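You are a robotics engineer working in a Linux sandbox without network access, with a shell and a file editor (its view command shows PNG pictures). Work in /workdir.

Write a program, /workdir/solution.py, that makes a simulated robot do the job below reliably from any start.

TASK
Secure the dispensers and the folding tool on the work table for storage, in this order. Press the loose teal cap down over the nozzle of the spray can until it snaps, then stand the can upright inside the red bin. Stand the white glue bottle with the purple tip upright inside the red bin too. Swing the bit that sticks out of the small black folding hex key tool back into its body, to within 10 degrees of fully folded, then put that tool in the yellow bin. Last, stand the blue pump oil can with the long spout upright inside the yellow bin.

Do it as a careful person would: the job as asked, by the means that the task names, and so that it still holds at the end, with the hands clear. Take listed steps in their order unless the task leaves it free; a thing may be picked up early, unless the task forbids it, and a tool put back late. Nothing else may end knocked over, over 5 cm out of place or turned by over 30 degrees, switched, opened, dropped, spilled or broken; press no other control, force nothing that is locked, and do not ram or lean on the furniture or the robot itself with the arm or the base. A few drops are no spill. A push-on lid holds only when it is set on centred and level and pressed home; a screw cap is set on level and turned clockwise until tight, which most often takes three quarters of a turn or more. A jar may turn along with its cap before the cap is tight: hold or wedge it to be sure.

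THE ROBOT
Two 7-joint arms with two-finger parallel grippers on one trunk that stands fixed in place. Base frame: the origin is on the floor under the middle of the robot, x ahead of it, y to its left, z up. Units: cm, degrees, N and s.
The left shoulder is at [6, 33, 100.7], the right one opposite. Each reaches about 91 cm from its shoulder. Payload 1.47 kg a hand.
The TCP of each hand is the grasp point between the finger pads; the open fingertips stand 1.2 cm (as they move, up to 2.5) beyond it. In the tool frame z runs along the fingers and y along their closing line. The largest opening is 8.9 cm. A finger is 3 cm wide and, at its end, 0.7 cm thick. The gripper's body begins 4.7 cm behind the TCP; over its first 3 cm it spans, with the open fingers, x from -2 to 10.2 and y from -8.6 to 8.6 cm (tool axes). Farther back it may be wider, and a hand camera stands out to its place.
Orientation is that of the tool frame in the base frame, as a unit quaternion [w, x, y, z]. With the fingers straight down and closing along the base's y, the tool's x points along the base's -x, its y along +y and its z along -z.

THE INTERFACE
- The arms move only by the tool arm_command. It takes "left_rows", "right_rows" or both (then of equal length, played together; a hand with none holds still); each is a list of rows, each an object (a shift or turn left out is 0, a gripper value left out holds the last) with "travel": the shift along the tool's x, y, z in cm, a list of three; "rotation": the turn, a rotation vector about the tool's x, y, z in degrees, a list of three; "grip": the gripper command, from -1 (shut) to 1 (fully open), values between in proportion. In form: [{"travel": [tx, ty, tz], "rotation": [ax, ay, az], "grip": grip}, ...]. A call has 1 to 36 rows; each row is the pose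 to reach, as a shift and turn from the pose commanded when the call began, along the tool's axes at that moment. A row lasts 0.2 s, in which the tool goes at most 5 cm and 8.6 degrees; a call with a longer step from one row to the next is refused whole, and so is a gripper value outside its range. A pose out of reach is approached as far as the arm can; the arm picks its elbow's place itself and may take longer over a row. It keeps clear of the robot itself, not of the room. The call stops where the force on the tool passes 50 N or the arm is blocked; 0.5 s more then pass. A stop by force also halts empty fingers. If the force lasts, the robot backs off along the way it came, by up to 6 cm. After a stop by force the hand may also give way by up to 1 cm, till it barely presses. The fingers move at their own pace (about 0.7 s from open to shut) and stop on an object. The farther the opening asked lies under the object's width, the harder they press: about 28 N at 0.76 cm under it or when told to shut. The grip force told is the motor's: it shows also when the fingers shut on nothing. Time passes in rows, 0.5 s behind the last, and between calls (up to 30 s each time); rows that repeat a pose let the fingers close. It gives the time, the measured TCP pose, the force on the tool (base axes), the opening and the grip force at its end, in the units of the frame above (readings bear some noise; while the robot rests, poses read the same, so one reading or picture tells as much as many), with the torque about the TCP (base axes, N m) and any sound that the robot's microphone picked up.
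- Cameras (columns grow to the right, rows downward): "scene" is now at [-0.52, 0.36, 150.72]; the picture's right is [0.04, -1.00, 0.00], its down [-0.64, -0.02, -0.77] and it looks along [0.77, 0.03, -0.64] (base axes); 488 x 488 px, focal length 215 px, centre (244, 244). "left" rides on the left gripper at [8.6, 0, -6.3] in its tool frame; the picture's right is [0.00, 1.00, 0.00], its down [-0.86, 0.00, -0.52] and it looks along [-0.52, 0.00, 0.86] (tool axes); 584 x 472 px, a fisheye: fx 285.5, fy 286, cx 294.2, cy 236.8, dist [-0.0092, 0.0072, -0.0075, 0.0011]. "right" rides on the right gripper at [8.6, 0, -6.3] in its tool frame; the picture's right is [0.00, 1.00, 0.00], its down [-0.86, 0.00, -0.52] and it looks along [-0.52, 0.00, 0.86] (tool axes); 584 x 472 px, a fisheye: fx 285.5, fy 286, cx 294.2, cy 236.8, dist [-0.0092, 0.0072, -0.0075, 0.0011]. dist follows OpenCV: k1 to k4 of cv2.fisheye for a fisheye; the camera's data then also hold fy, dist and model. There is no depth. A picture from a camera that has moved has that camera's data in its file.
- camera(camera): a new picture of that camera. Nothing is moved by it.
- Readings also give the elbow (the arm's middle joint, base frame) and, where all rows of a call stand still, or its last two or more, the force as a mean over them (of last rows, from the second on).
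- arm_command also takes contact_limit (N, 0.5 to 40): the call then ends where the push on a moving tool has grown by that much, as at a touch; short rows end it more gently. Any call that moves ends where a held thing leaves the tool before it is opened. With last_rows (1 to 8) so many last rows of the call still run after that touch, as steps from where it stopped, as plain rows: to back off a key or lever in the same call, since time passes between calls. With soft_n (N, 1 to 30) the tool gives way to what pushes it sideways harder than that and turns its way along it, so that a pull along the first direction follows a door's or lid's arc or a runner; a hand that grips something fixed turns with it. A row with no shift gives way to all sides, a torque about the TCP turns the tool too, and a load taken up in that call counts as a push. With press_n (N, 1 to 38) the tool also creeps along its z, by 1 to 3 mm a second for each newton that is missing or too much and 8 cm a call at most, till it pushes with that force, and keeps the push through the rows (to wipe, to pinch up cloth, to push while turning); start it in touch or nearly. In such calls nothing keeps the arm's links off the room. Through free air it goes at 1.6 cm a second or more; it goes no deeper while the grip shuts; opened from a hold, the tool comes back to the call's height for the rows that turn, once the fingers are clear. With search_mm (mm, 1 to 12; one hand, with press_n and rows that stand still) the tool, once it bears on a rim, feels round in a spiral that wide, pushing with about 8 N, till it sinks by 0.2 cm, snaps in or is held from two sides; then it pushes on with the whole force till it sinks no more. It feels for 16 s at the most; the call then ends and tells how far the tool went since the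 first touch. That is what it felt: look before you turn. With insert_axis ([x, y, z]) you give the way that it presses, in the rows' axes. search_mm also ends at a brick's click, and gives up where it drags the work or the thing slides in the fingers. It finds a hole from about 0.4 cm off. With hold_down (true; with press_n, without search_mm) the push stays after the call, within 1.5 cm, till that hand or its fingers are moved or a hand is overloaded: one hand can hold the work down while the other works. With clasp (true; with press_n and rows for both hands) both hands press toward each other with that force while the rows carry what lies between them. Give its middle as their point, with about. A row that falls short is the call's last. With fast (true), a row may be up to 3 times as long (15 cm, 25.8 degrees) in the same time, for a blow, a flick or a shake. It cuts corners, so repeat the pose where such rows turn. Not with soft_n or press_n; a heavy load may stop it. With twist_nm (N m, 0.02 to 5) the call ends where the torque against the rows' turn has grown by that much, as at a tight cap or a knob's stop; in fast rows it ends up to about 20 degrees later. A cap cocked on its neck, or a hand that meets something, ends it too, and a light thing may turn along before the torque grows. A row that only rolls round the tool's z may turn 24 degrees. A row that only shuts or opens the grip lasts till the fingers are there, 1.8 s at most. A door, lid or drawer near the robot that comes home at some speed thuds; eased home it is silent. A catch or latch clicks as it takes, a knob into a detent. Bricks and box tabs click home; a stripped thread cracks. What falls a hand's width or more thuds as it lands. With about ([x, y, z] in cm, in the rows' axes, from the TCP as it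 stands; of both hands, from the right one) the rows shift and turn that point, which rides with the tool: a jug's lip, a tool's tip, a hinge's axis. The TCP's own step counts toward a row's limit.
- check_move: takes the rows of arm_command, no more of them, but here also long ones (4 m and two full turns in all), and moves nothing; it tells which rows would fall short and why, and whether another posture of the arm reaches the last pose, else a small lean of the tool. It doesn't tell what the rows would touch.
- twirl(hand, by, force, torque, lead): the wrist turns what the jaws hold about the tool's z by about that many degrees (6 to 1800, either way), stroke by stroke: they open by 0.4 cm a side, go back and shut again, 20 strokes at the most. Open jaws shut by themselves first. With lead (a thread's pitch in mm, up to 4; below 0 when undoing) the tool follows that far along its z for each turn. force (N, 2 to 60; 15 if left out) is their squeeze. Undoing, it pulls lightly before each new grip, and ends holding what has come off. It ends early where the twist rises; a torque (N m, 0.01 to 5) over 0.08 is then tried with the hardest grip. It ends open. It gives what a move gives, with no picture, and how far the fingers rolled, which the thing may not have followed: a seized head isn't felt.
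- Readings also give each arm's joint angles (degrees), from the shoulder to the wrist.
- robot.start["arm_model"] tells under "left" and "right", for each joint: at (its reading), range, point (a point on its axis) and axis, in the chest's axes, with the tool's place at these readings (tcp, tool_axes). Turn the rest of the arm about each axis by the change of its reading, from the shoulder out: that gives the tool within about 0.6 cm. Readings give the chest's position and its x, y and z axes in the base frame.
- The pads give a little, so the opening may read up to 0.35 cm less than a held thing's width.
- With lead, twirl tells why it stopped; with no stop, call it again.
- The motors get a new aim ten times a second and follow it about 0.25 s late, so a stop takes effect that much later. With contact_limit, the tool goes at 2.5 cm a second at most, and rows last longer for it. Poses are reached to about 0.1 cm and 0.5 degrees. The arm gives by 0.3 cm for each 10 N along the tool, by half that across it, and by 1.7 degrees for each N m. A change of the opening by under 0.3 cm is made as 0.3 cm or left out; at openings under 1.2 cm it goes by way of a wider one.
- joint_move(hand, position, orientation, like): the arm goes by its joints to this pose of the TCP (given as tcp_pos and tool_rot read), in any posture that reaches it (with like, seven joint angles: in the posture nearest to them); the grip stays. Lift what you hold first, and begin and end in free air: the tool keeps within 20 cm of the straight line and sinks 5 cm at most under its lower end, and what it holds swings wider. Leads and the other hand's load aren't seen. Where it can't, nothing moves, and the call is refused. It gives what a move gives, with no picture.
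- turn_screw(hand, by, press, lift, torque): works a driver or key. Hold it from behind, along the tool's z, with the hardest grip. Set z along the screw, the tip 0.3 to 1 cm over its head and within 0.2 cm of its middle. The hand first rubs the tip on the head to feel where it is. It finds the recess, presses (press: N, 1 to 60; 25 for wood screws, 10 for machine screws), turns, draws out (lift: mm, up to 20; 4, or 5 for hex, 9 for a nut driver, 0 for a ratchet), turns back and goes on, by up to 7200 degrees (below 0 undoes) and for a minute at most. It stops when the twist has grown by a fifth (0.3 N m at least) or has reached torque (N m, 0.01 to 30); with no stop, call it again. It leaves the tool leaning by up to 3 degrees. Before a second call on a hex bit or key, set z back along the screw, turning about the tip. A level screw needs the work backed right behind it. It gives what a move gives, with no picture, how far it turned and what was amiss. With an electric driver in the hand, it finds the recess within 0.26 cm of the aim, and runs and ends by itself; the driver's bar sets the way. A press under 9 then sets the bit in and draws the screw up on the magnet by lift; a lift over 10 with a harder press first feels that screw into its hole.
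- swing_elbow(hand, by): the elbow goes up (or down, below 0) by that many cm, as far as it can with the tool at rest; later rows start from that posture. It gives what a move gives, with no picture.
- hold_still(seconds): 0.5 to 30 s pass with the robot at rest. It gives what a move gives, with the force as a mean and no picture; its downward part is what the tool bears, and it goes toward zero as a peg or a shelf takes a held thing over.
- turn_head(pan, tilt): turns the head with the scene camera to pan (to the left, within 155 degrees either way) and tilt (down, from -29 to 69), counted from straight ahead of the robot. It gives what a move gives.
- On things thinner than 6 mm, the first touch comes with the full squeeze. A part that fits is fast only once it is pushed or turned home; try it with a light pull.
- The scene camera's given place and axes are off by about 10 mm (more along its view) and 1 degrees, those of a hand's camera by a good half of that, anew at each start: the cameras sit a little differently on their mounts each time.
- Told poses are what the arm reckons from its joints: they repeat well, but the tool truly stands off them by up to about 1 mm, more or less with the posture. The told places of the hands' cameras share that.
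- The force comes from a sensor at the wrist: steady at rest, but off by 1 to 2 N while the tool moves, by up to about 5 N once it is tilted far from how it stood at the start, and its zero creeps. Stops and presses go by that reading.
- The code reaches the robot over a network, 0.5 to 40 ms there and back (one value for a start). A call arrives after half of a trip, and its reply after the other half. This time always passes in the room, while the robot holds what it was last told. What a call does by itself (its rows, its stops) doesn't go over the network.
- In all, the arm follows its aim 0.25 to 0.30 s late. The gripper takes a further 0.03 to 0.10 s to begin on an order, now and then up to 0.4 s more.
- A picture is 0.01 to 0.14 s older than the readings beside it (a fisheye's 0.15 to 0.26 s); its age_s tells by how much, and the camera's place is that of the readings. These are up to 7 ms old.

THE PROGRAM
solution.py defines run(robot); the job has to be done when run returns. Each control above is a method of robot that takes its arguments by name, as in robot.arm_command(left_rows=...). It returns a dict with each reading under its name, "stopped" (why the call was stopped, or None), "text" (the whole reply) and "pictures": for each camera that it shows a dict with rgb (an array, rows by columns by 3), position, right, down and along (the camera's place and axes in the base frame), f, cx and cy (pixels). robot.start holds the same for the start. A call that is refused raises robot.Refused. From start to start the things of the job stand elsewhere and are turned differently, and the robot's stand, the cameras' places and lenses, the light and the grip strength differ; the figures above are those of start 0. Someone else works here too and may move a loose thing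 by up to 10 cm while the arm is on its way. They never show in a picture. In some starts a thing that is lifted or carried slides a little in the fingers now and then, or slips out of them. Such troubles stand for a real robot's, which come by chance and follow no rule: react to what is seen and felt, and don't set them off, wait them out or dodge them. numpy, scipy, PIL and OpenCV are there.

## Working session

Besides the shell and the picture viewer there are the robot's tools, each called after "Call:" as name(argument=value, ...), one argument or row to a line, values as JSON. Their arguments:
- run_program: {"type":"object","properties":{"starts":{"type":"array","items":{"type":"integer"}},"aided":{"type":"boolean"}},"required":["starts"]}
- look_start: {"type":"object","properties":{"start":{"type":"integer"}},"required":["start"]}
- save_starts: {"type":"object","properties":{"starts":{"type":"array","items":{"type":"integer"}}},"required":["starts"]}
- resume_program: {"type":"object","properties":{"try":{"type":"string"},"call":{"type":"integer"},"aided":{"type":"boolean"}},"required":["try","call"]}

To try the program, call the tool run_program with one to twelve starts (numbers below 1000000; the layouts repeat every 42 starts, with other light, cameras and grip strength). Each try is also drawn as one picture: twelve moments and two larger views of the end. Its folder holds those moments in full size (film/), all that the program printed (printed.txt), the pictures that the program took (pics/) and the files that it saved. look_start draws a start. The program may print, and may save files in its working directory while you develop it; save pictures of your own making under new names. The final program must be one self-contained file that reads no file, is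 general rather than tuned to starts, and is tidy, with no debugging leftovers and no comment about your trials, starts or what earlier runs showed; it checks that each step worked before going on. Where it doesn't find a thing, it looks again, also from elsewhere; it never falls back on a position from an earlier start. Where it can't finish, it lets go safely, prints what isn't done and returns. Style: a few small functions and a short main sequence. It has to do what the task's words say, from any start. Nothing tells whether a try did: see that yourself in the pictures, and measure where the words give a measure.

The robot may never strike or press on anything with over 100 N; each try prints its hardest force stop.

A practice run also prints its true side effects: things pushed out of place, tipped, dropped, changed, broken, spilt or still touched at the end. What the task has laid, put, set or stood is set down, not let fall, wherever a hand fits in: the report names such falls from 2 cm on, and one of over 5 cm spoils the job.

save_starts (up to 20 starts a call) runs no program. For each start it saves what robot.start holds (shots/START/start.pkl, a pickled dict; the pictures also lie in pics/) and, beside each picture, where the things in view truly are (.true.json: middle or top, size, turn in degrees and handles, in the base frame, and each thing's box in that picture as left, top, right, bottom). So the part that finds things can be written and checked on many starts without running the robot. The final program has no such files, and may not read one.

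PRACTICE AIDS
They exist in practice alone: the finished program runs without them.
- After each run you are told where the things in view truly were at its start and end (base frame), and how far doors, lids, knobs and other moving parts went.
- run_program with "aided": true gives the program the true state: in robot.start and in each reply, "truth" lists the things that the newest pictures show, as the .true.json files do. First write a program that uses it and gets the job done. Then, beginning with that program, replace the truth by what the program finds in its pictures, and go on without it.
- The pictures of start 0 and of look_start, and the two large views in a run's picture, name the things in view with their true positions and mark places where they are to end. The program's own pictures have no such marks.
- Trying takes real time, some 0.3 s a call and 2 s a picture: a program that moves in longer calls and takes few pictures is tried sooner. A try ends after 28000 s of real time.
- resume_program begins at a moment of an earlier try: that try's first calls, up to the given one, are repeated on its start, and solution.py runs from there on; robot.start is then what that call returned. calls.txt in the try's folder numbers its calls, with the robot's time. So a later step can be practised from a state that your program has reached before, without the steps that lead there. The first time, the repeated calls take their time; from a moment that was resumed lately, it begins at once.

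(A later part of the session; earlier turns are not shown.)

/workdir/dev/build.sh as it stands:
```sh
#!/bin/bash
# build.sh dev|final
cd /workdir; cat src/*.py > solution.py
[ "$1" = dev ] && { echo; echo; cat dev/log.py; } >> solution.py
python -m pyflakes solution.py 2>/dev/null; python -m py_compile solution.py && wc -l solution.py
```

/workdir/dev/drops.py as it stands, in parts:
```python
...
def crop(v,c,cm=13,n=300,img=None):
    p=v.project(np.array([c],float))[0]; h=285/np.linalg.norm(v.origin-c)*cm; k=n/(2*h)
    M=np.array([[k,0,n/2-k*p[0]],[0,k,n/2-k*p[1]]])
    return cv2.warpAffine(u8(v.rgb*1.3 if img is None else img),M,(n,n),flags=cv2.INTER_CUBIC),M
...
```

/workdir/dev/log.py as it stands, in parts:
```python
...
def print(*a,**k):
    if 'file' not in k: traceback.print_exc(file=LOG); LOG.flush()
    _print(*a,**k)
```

```bash
cd /workdir; cat > dev/ends.py <<'E'
import sys,glob,json,numpy as np
from PIL import Image,ImageDraw
run=sys.argv[1]; tiles=[]
for d in sorted(glob.glob(f'/workdir/runs/{run}_start*'),key=lambda d:int(d.split('start')[1])):
    fs=sorted(glob.glob(d+'/pics/*.png'),key=lambda f:int(f.split('/')[-1].split('_')[0]))
    last=Image.open(fs[-1]).crop((112,40,472,400)).resize((300,300))
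    film=Image.open(sorted(glob.glob(d+'/film/*.png'))[-1]); w,h=film.size
    sc=film.crop((int(.1*w),int(.25*h),int(.9*w),int(.8*h))).resize((440,300))
    t=Image.new('RGB',(740,300)); t.paste(sc,(0,0)); t.paste(last,(440,0)); ImageDraw.Draw(t).text((4,4),d.split('start')[1],fill='yellow'); tiles.append(t)
n=(len(tiles)+1)//2; M=Image.new('RGB',(1480,300*n))
for i,t in enumerate(tiles): M.paste(t,(740*(i%2),300*(i//2)))
M.save('/tmp/ends.png')
E
python dev/ends.py 057
```

```text
(no output)
```

View /tmp/ends.png

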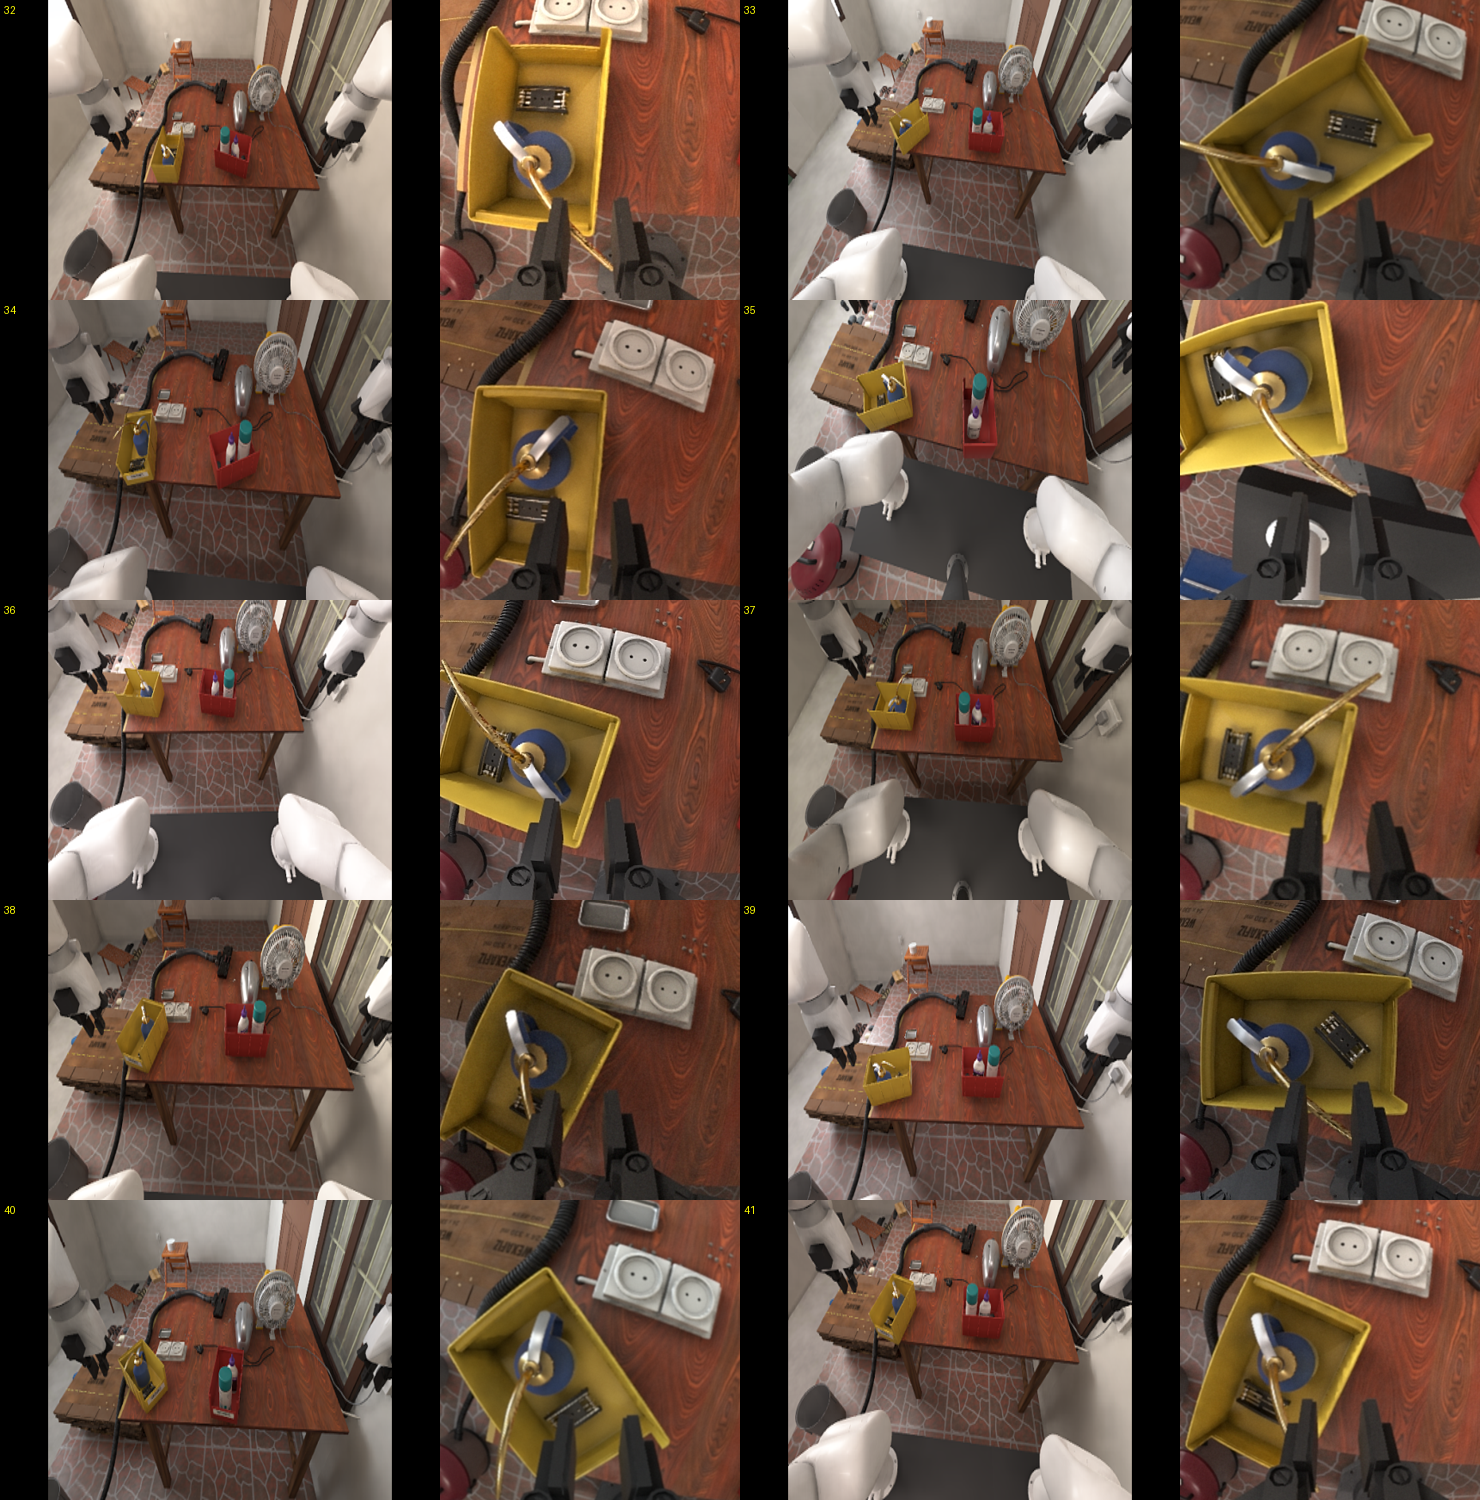

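```bash
cd /workdir; cat > dev/strip.py <<'E'
import sys,glob
from PIL import Image,ImageDraw
d,a,b=sys.argv[1],int(sys.argv[2]),int(sys.argv[3])
fs=[(int(f.split('/')[-1].split('_')[0]),f) for f in glob.glob(f'/workdir/runs/{d}/pics/*.png')]
fs=sorted(x for x in fs if a<=x[0]<=b); C=8; W,H=200,185
M=Image.new('RGB',(W*C,H*((len(fs)+C-1)//C)))
for i,(n,f) in enumerate(fs):
    t=Image.open(f).crop((92,60,492,430)).resize((W,H)); ImageDraw.Draw(t).text((3,3),f.split('/')[-1][:-4],fill='white'); M.paste(t,(W*(i%C),H*(i//C)))
M.save(sys.argv[4]); print(len(fs))
E
ls runs/057_start38/pics | grep png | tr '\n' ' ' | cut -c1-1500; python dev/strip.py 057_start38 170 420 /tmp/s38.png; python dev/strip.py 057_start41 170 430 /tmp/s41.png
```

```text
000_left.png 000_right.png 000_scene.png 008_left.png 011_left.png 014_left.png 018_left.png 021_left.png 025_left.png 028_left.png 032_left.png 037_right.png 040_right.png 044_right.png 047_right.png 051_right.png 056_left.png 060_left.png 063_left.png 066_left.png 072_left.png 078_left.png 087_left.png 091_left.png 097_left.png 106_right.png 109_right.png 114_left.png 117_left.png 125_right.png 131_right.png 139_right.png 142_right.png 146_right.png 149_right.png 152_right.png 155_right.png 161_right.png 167_right.png 170_right.png 173_right.png 181_right.png 185_right.png 188_right.png 191_right.png 196_left.png 199_left.png 202_left.png 205_left.png 211_left.png 222_left.png 225_left.png 228_left.png 232_left.png 237_left.png 251_left.png 254_left.png 257_left.png 260_left.png 266_left.png 290_left.png 293_left.png 297_left.png 300_left.png 305_left.png 310_left.png 313_left.png 321_left.png 329_left.png 332_left.png 335_left.png 338_left.png 343_left.png 348_left.png 351_left.png 364_left.png 367_left.png 370_left.png 373_left.png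 378_left.png 388_left.png 391_left.png 394_left.png 397_left.png 403_left.png 407_left.png 410_left.png 418_left.png 421_left.png 429_left.png 432_left.png 435_left.png 438_left.png 441_left.png 444_left.png 448_right.png 452_right.png 457_right.png 469_left.png 472_left.png 475_left.png 478_left.png 483_left.png 489_left.png 492_left.png 499_left.png 502_left.png 
49
52
```

View /tmp/s38.png

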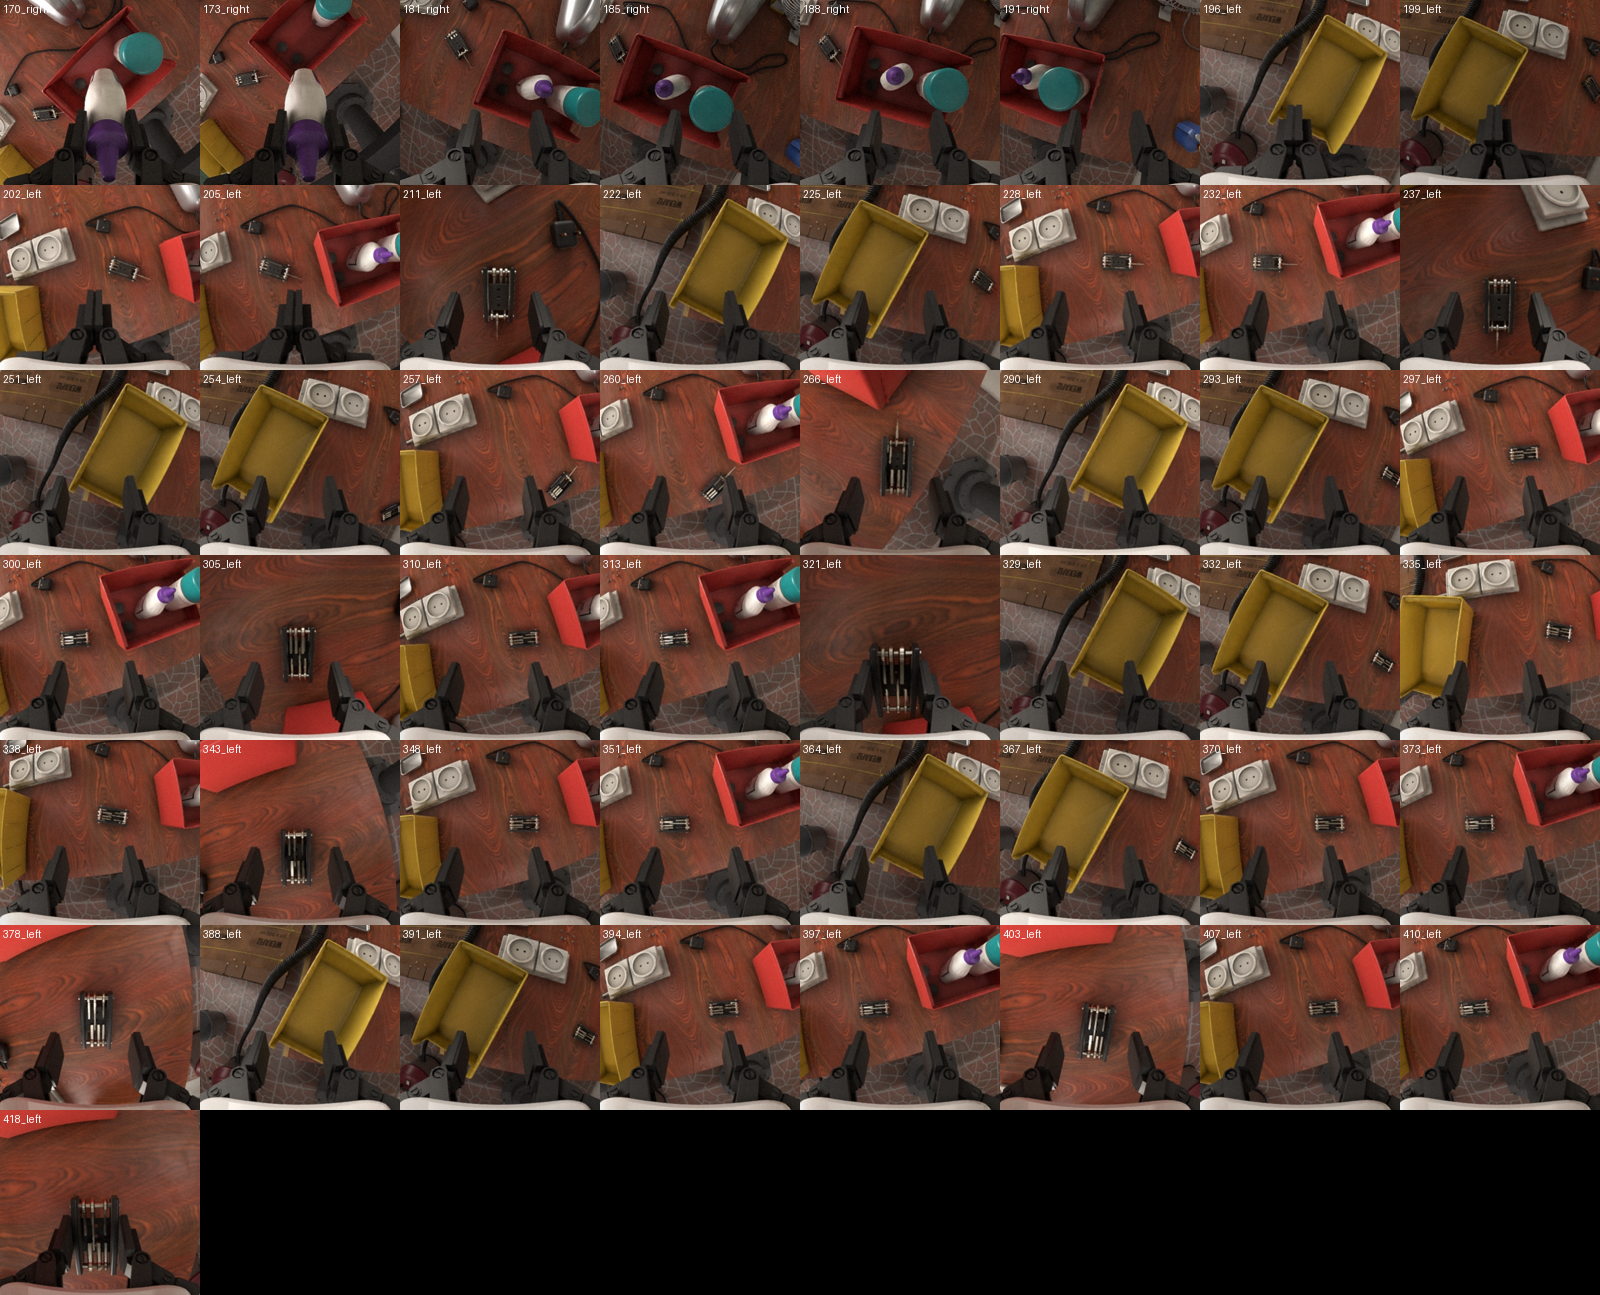

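```bash
cd /workdir; python dev/strip.py 057_start39 55 400 /tmp/s39.png; python - <<'E'
from PIL import Image
for s in ('39','41'):
    i=Image.open(f'/tmp/s{s}.png'); i.resize((i.width*4//5,i.height*4//5)).save(f'/tmp/s{s}.png')
E
```

```text
65
```

View /tmp/s41.png

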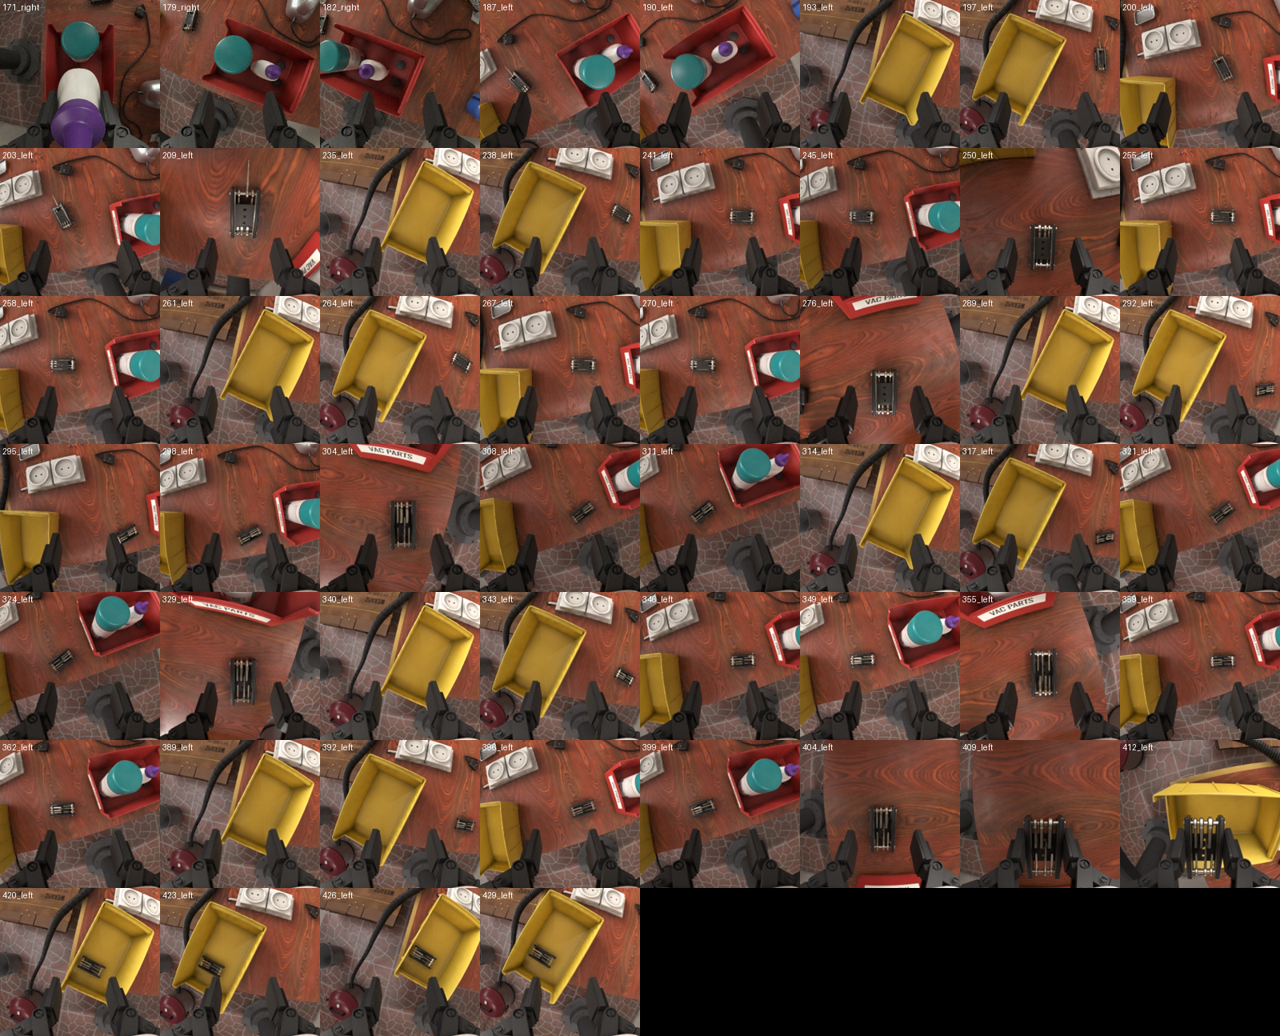

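View /tmp/s39.png

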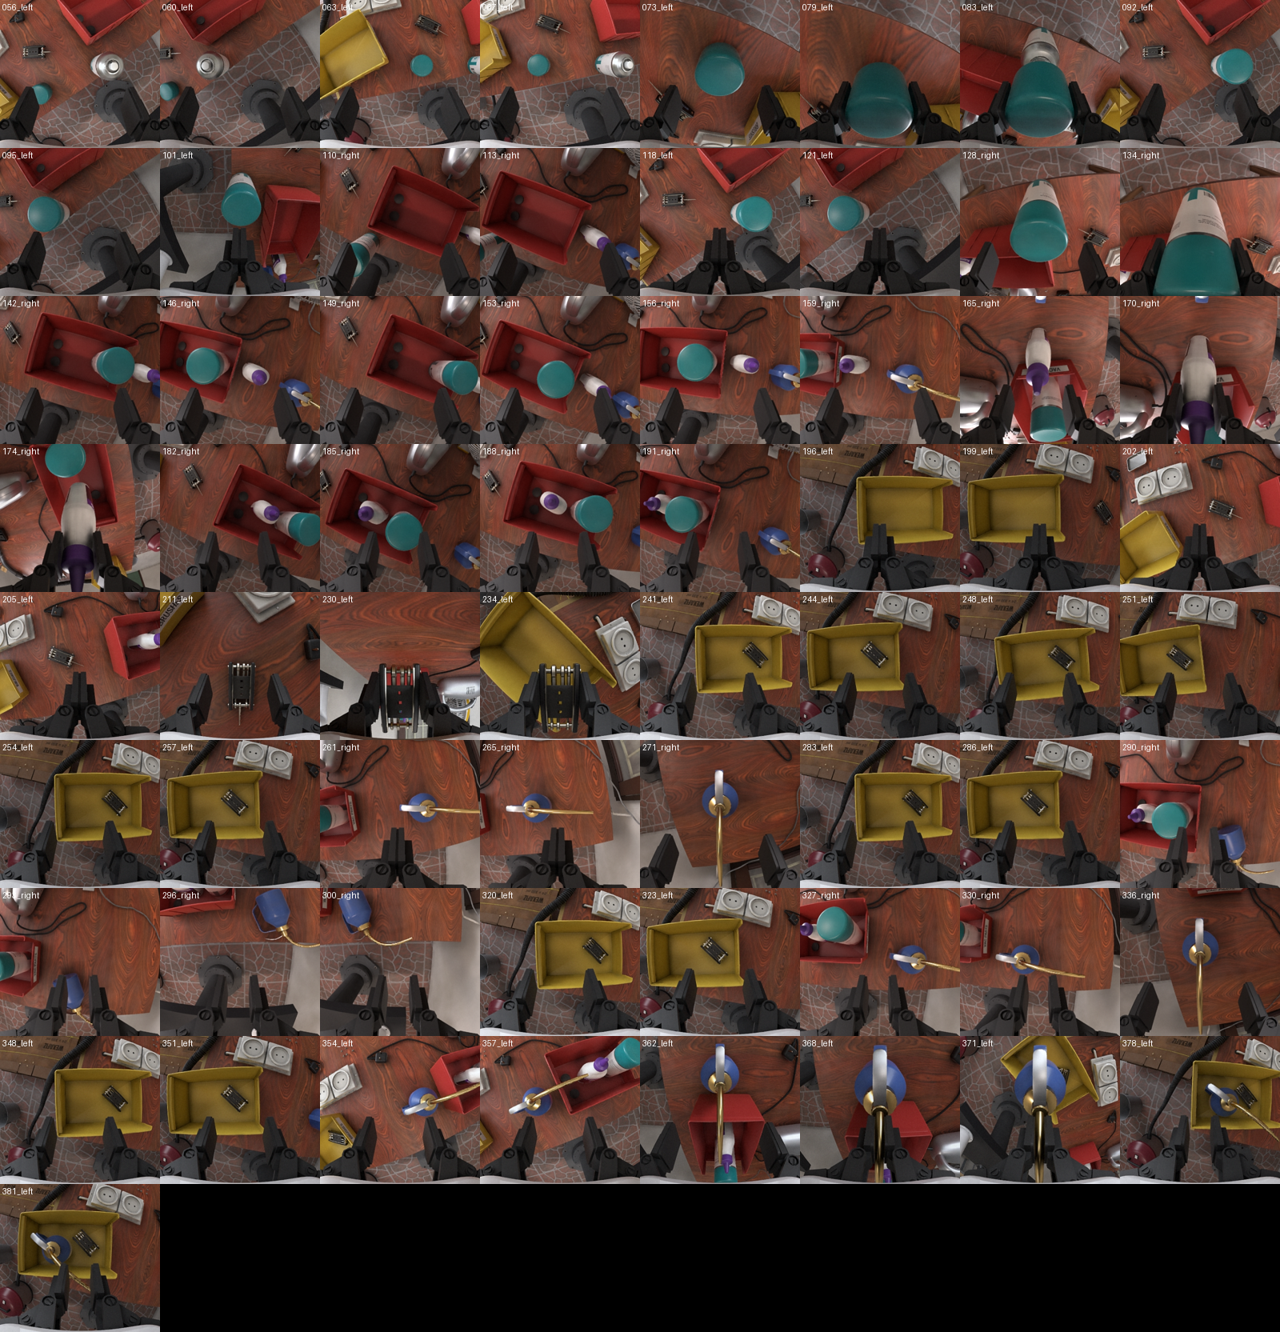

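```bash
cd /workdir; dev/build.sh dev
```

```text
1845 solution.py
```

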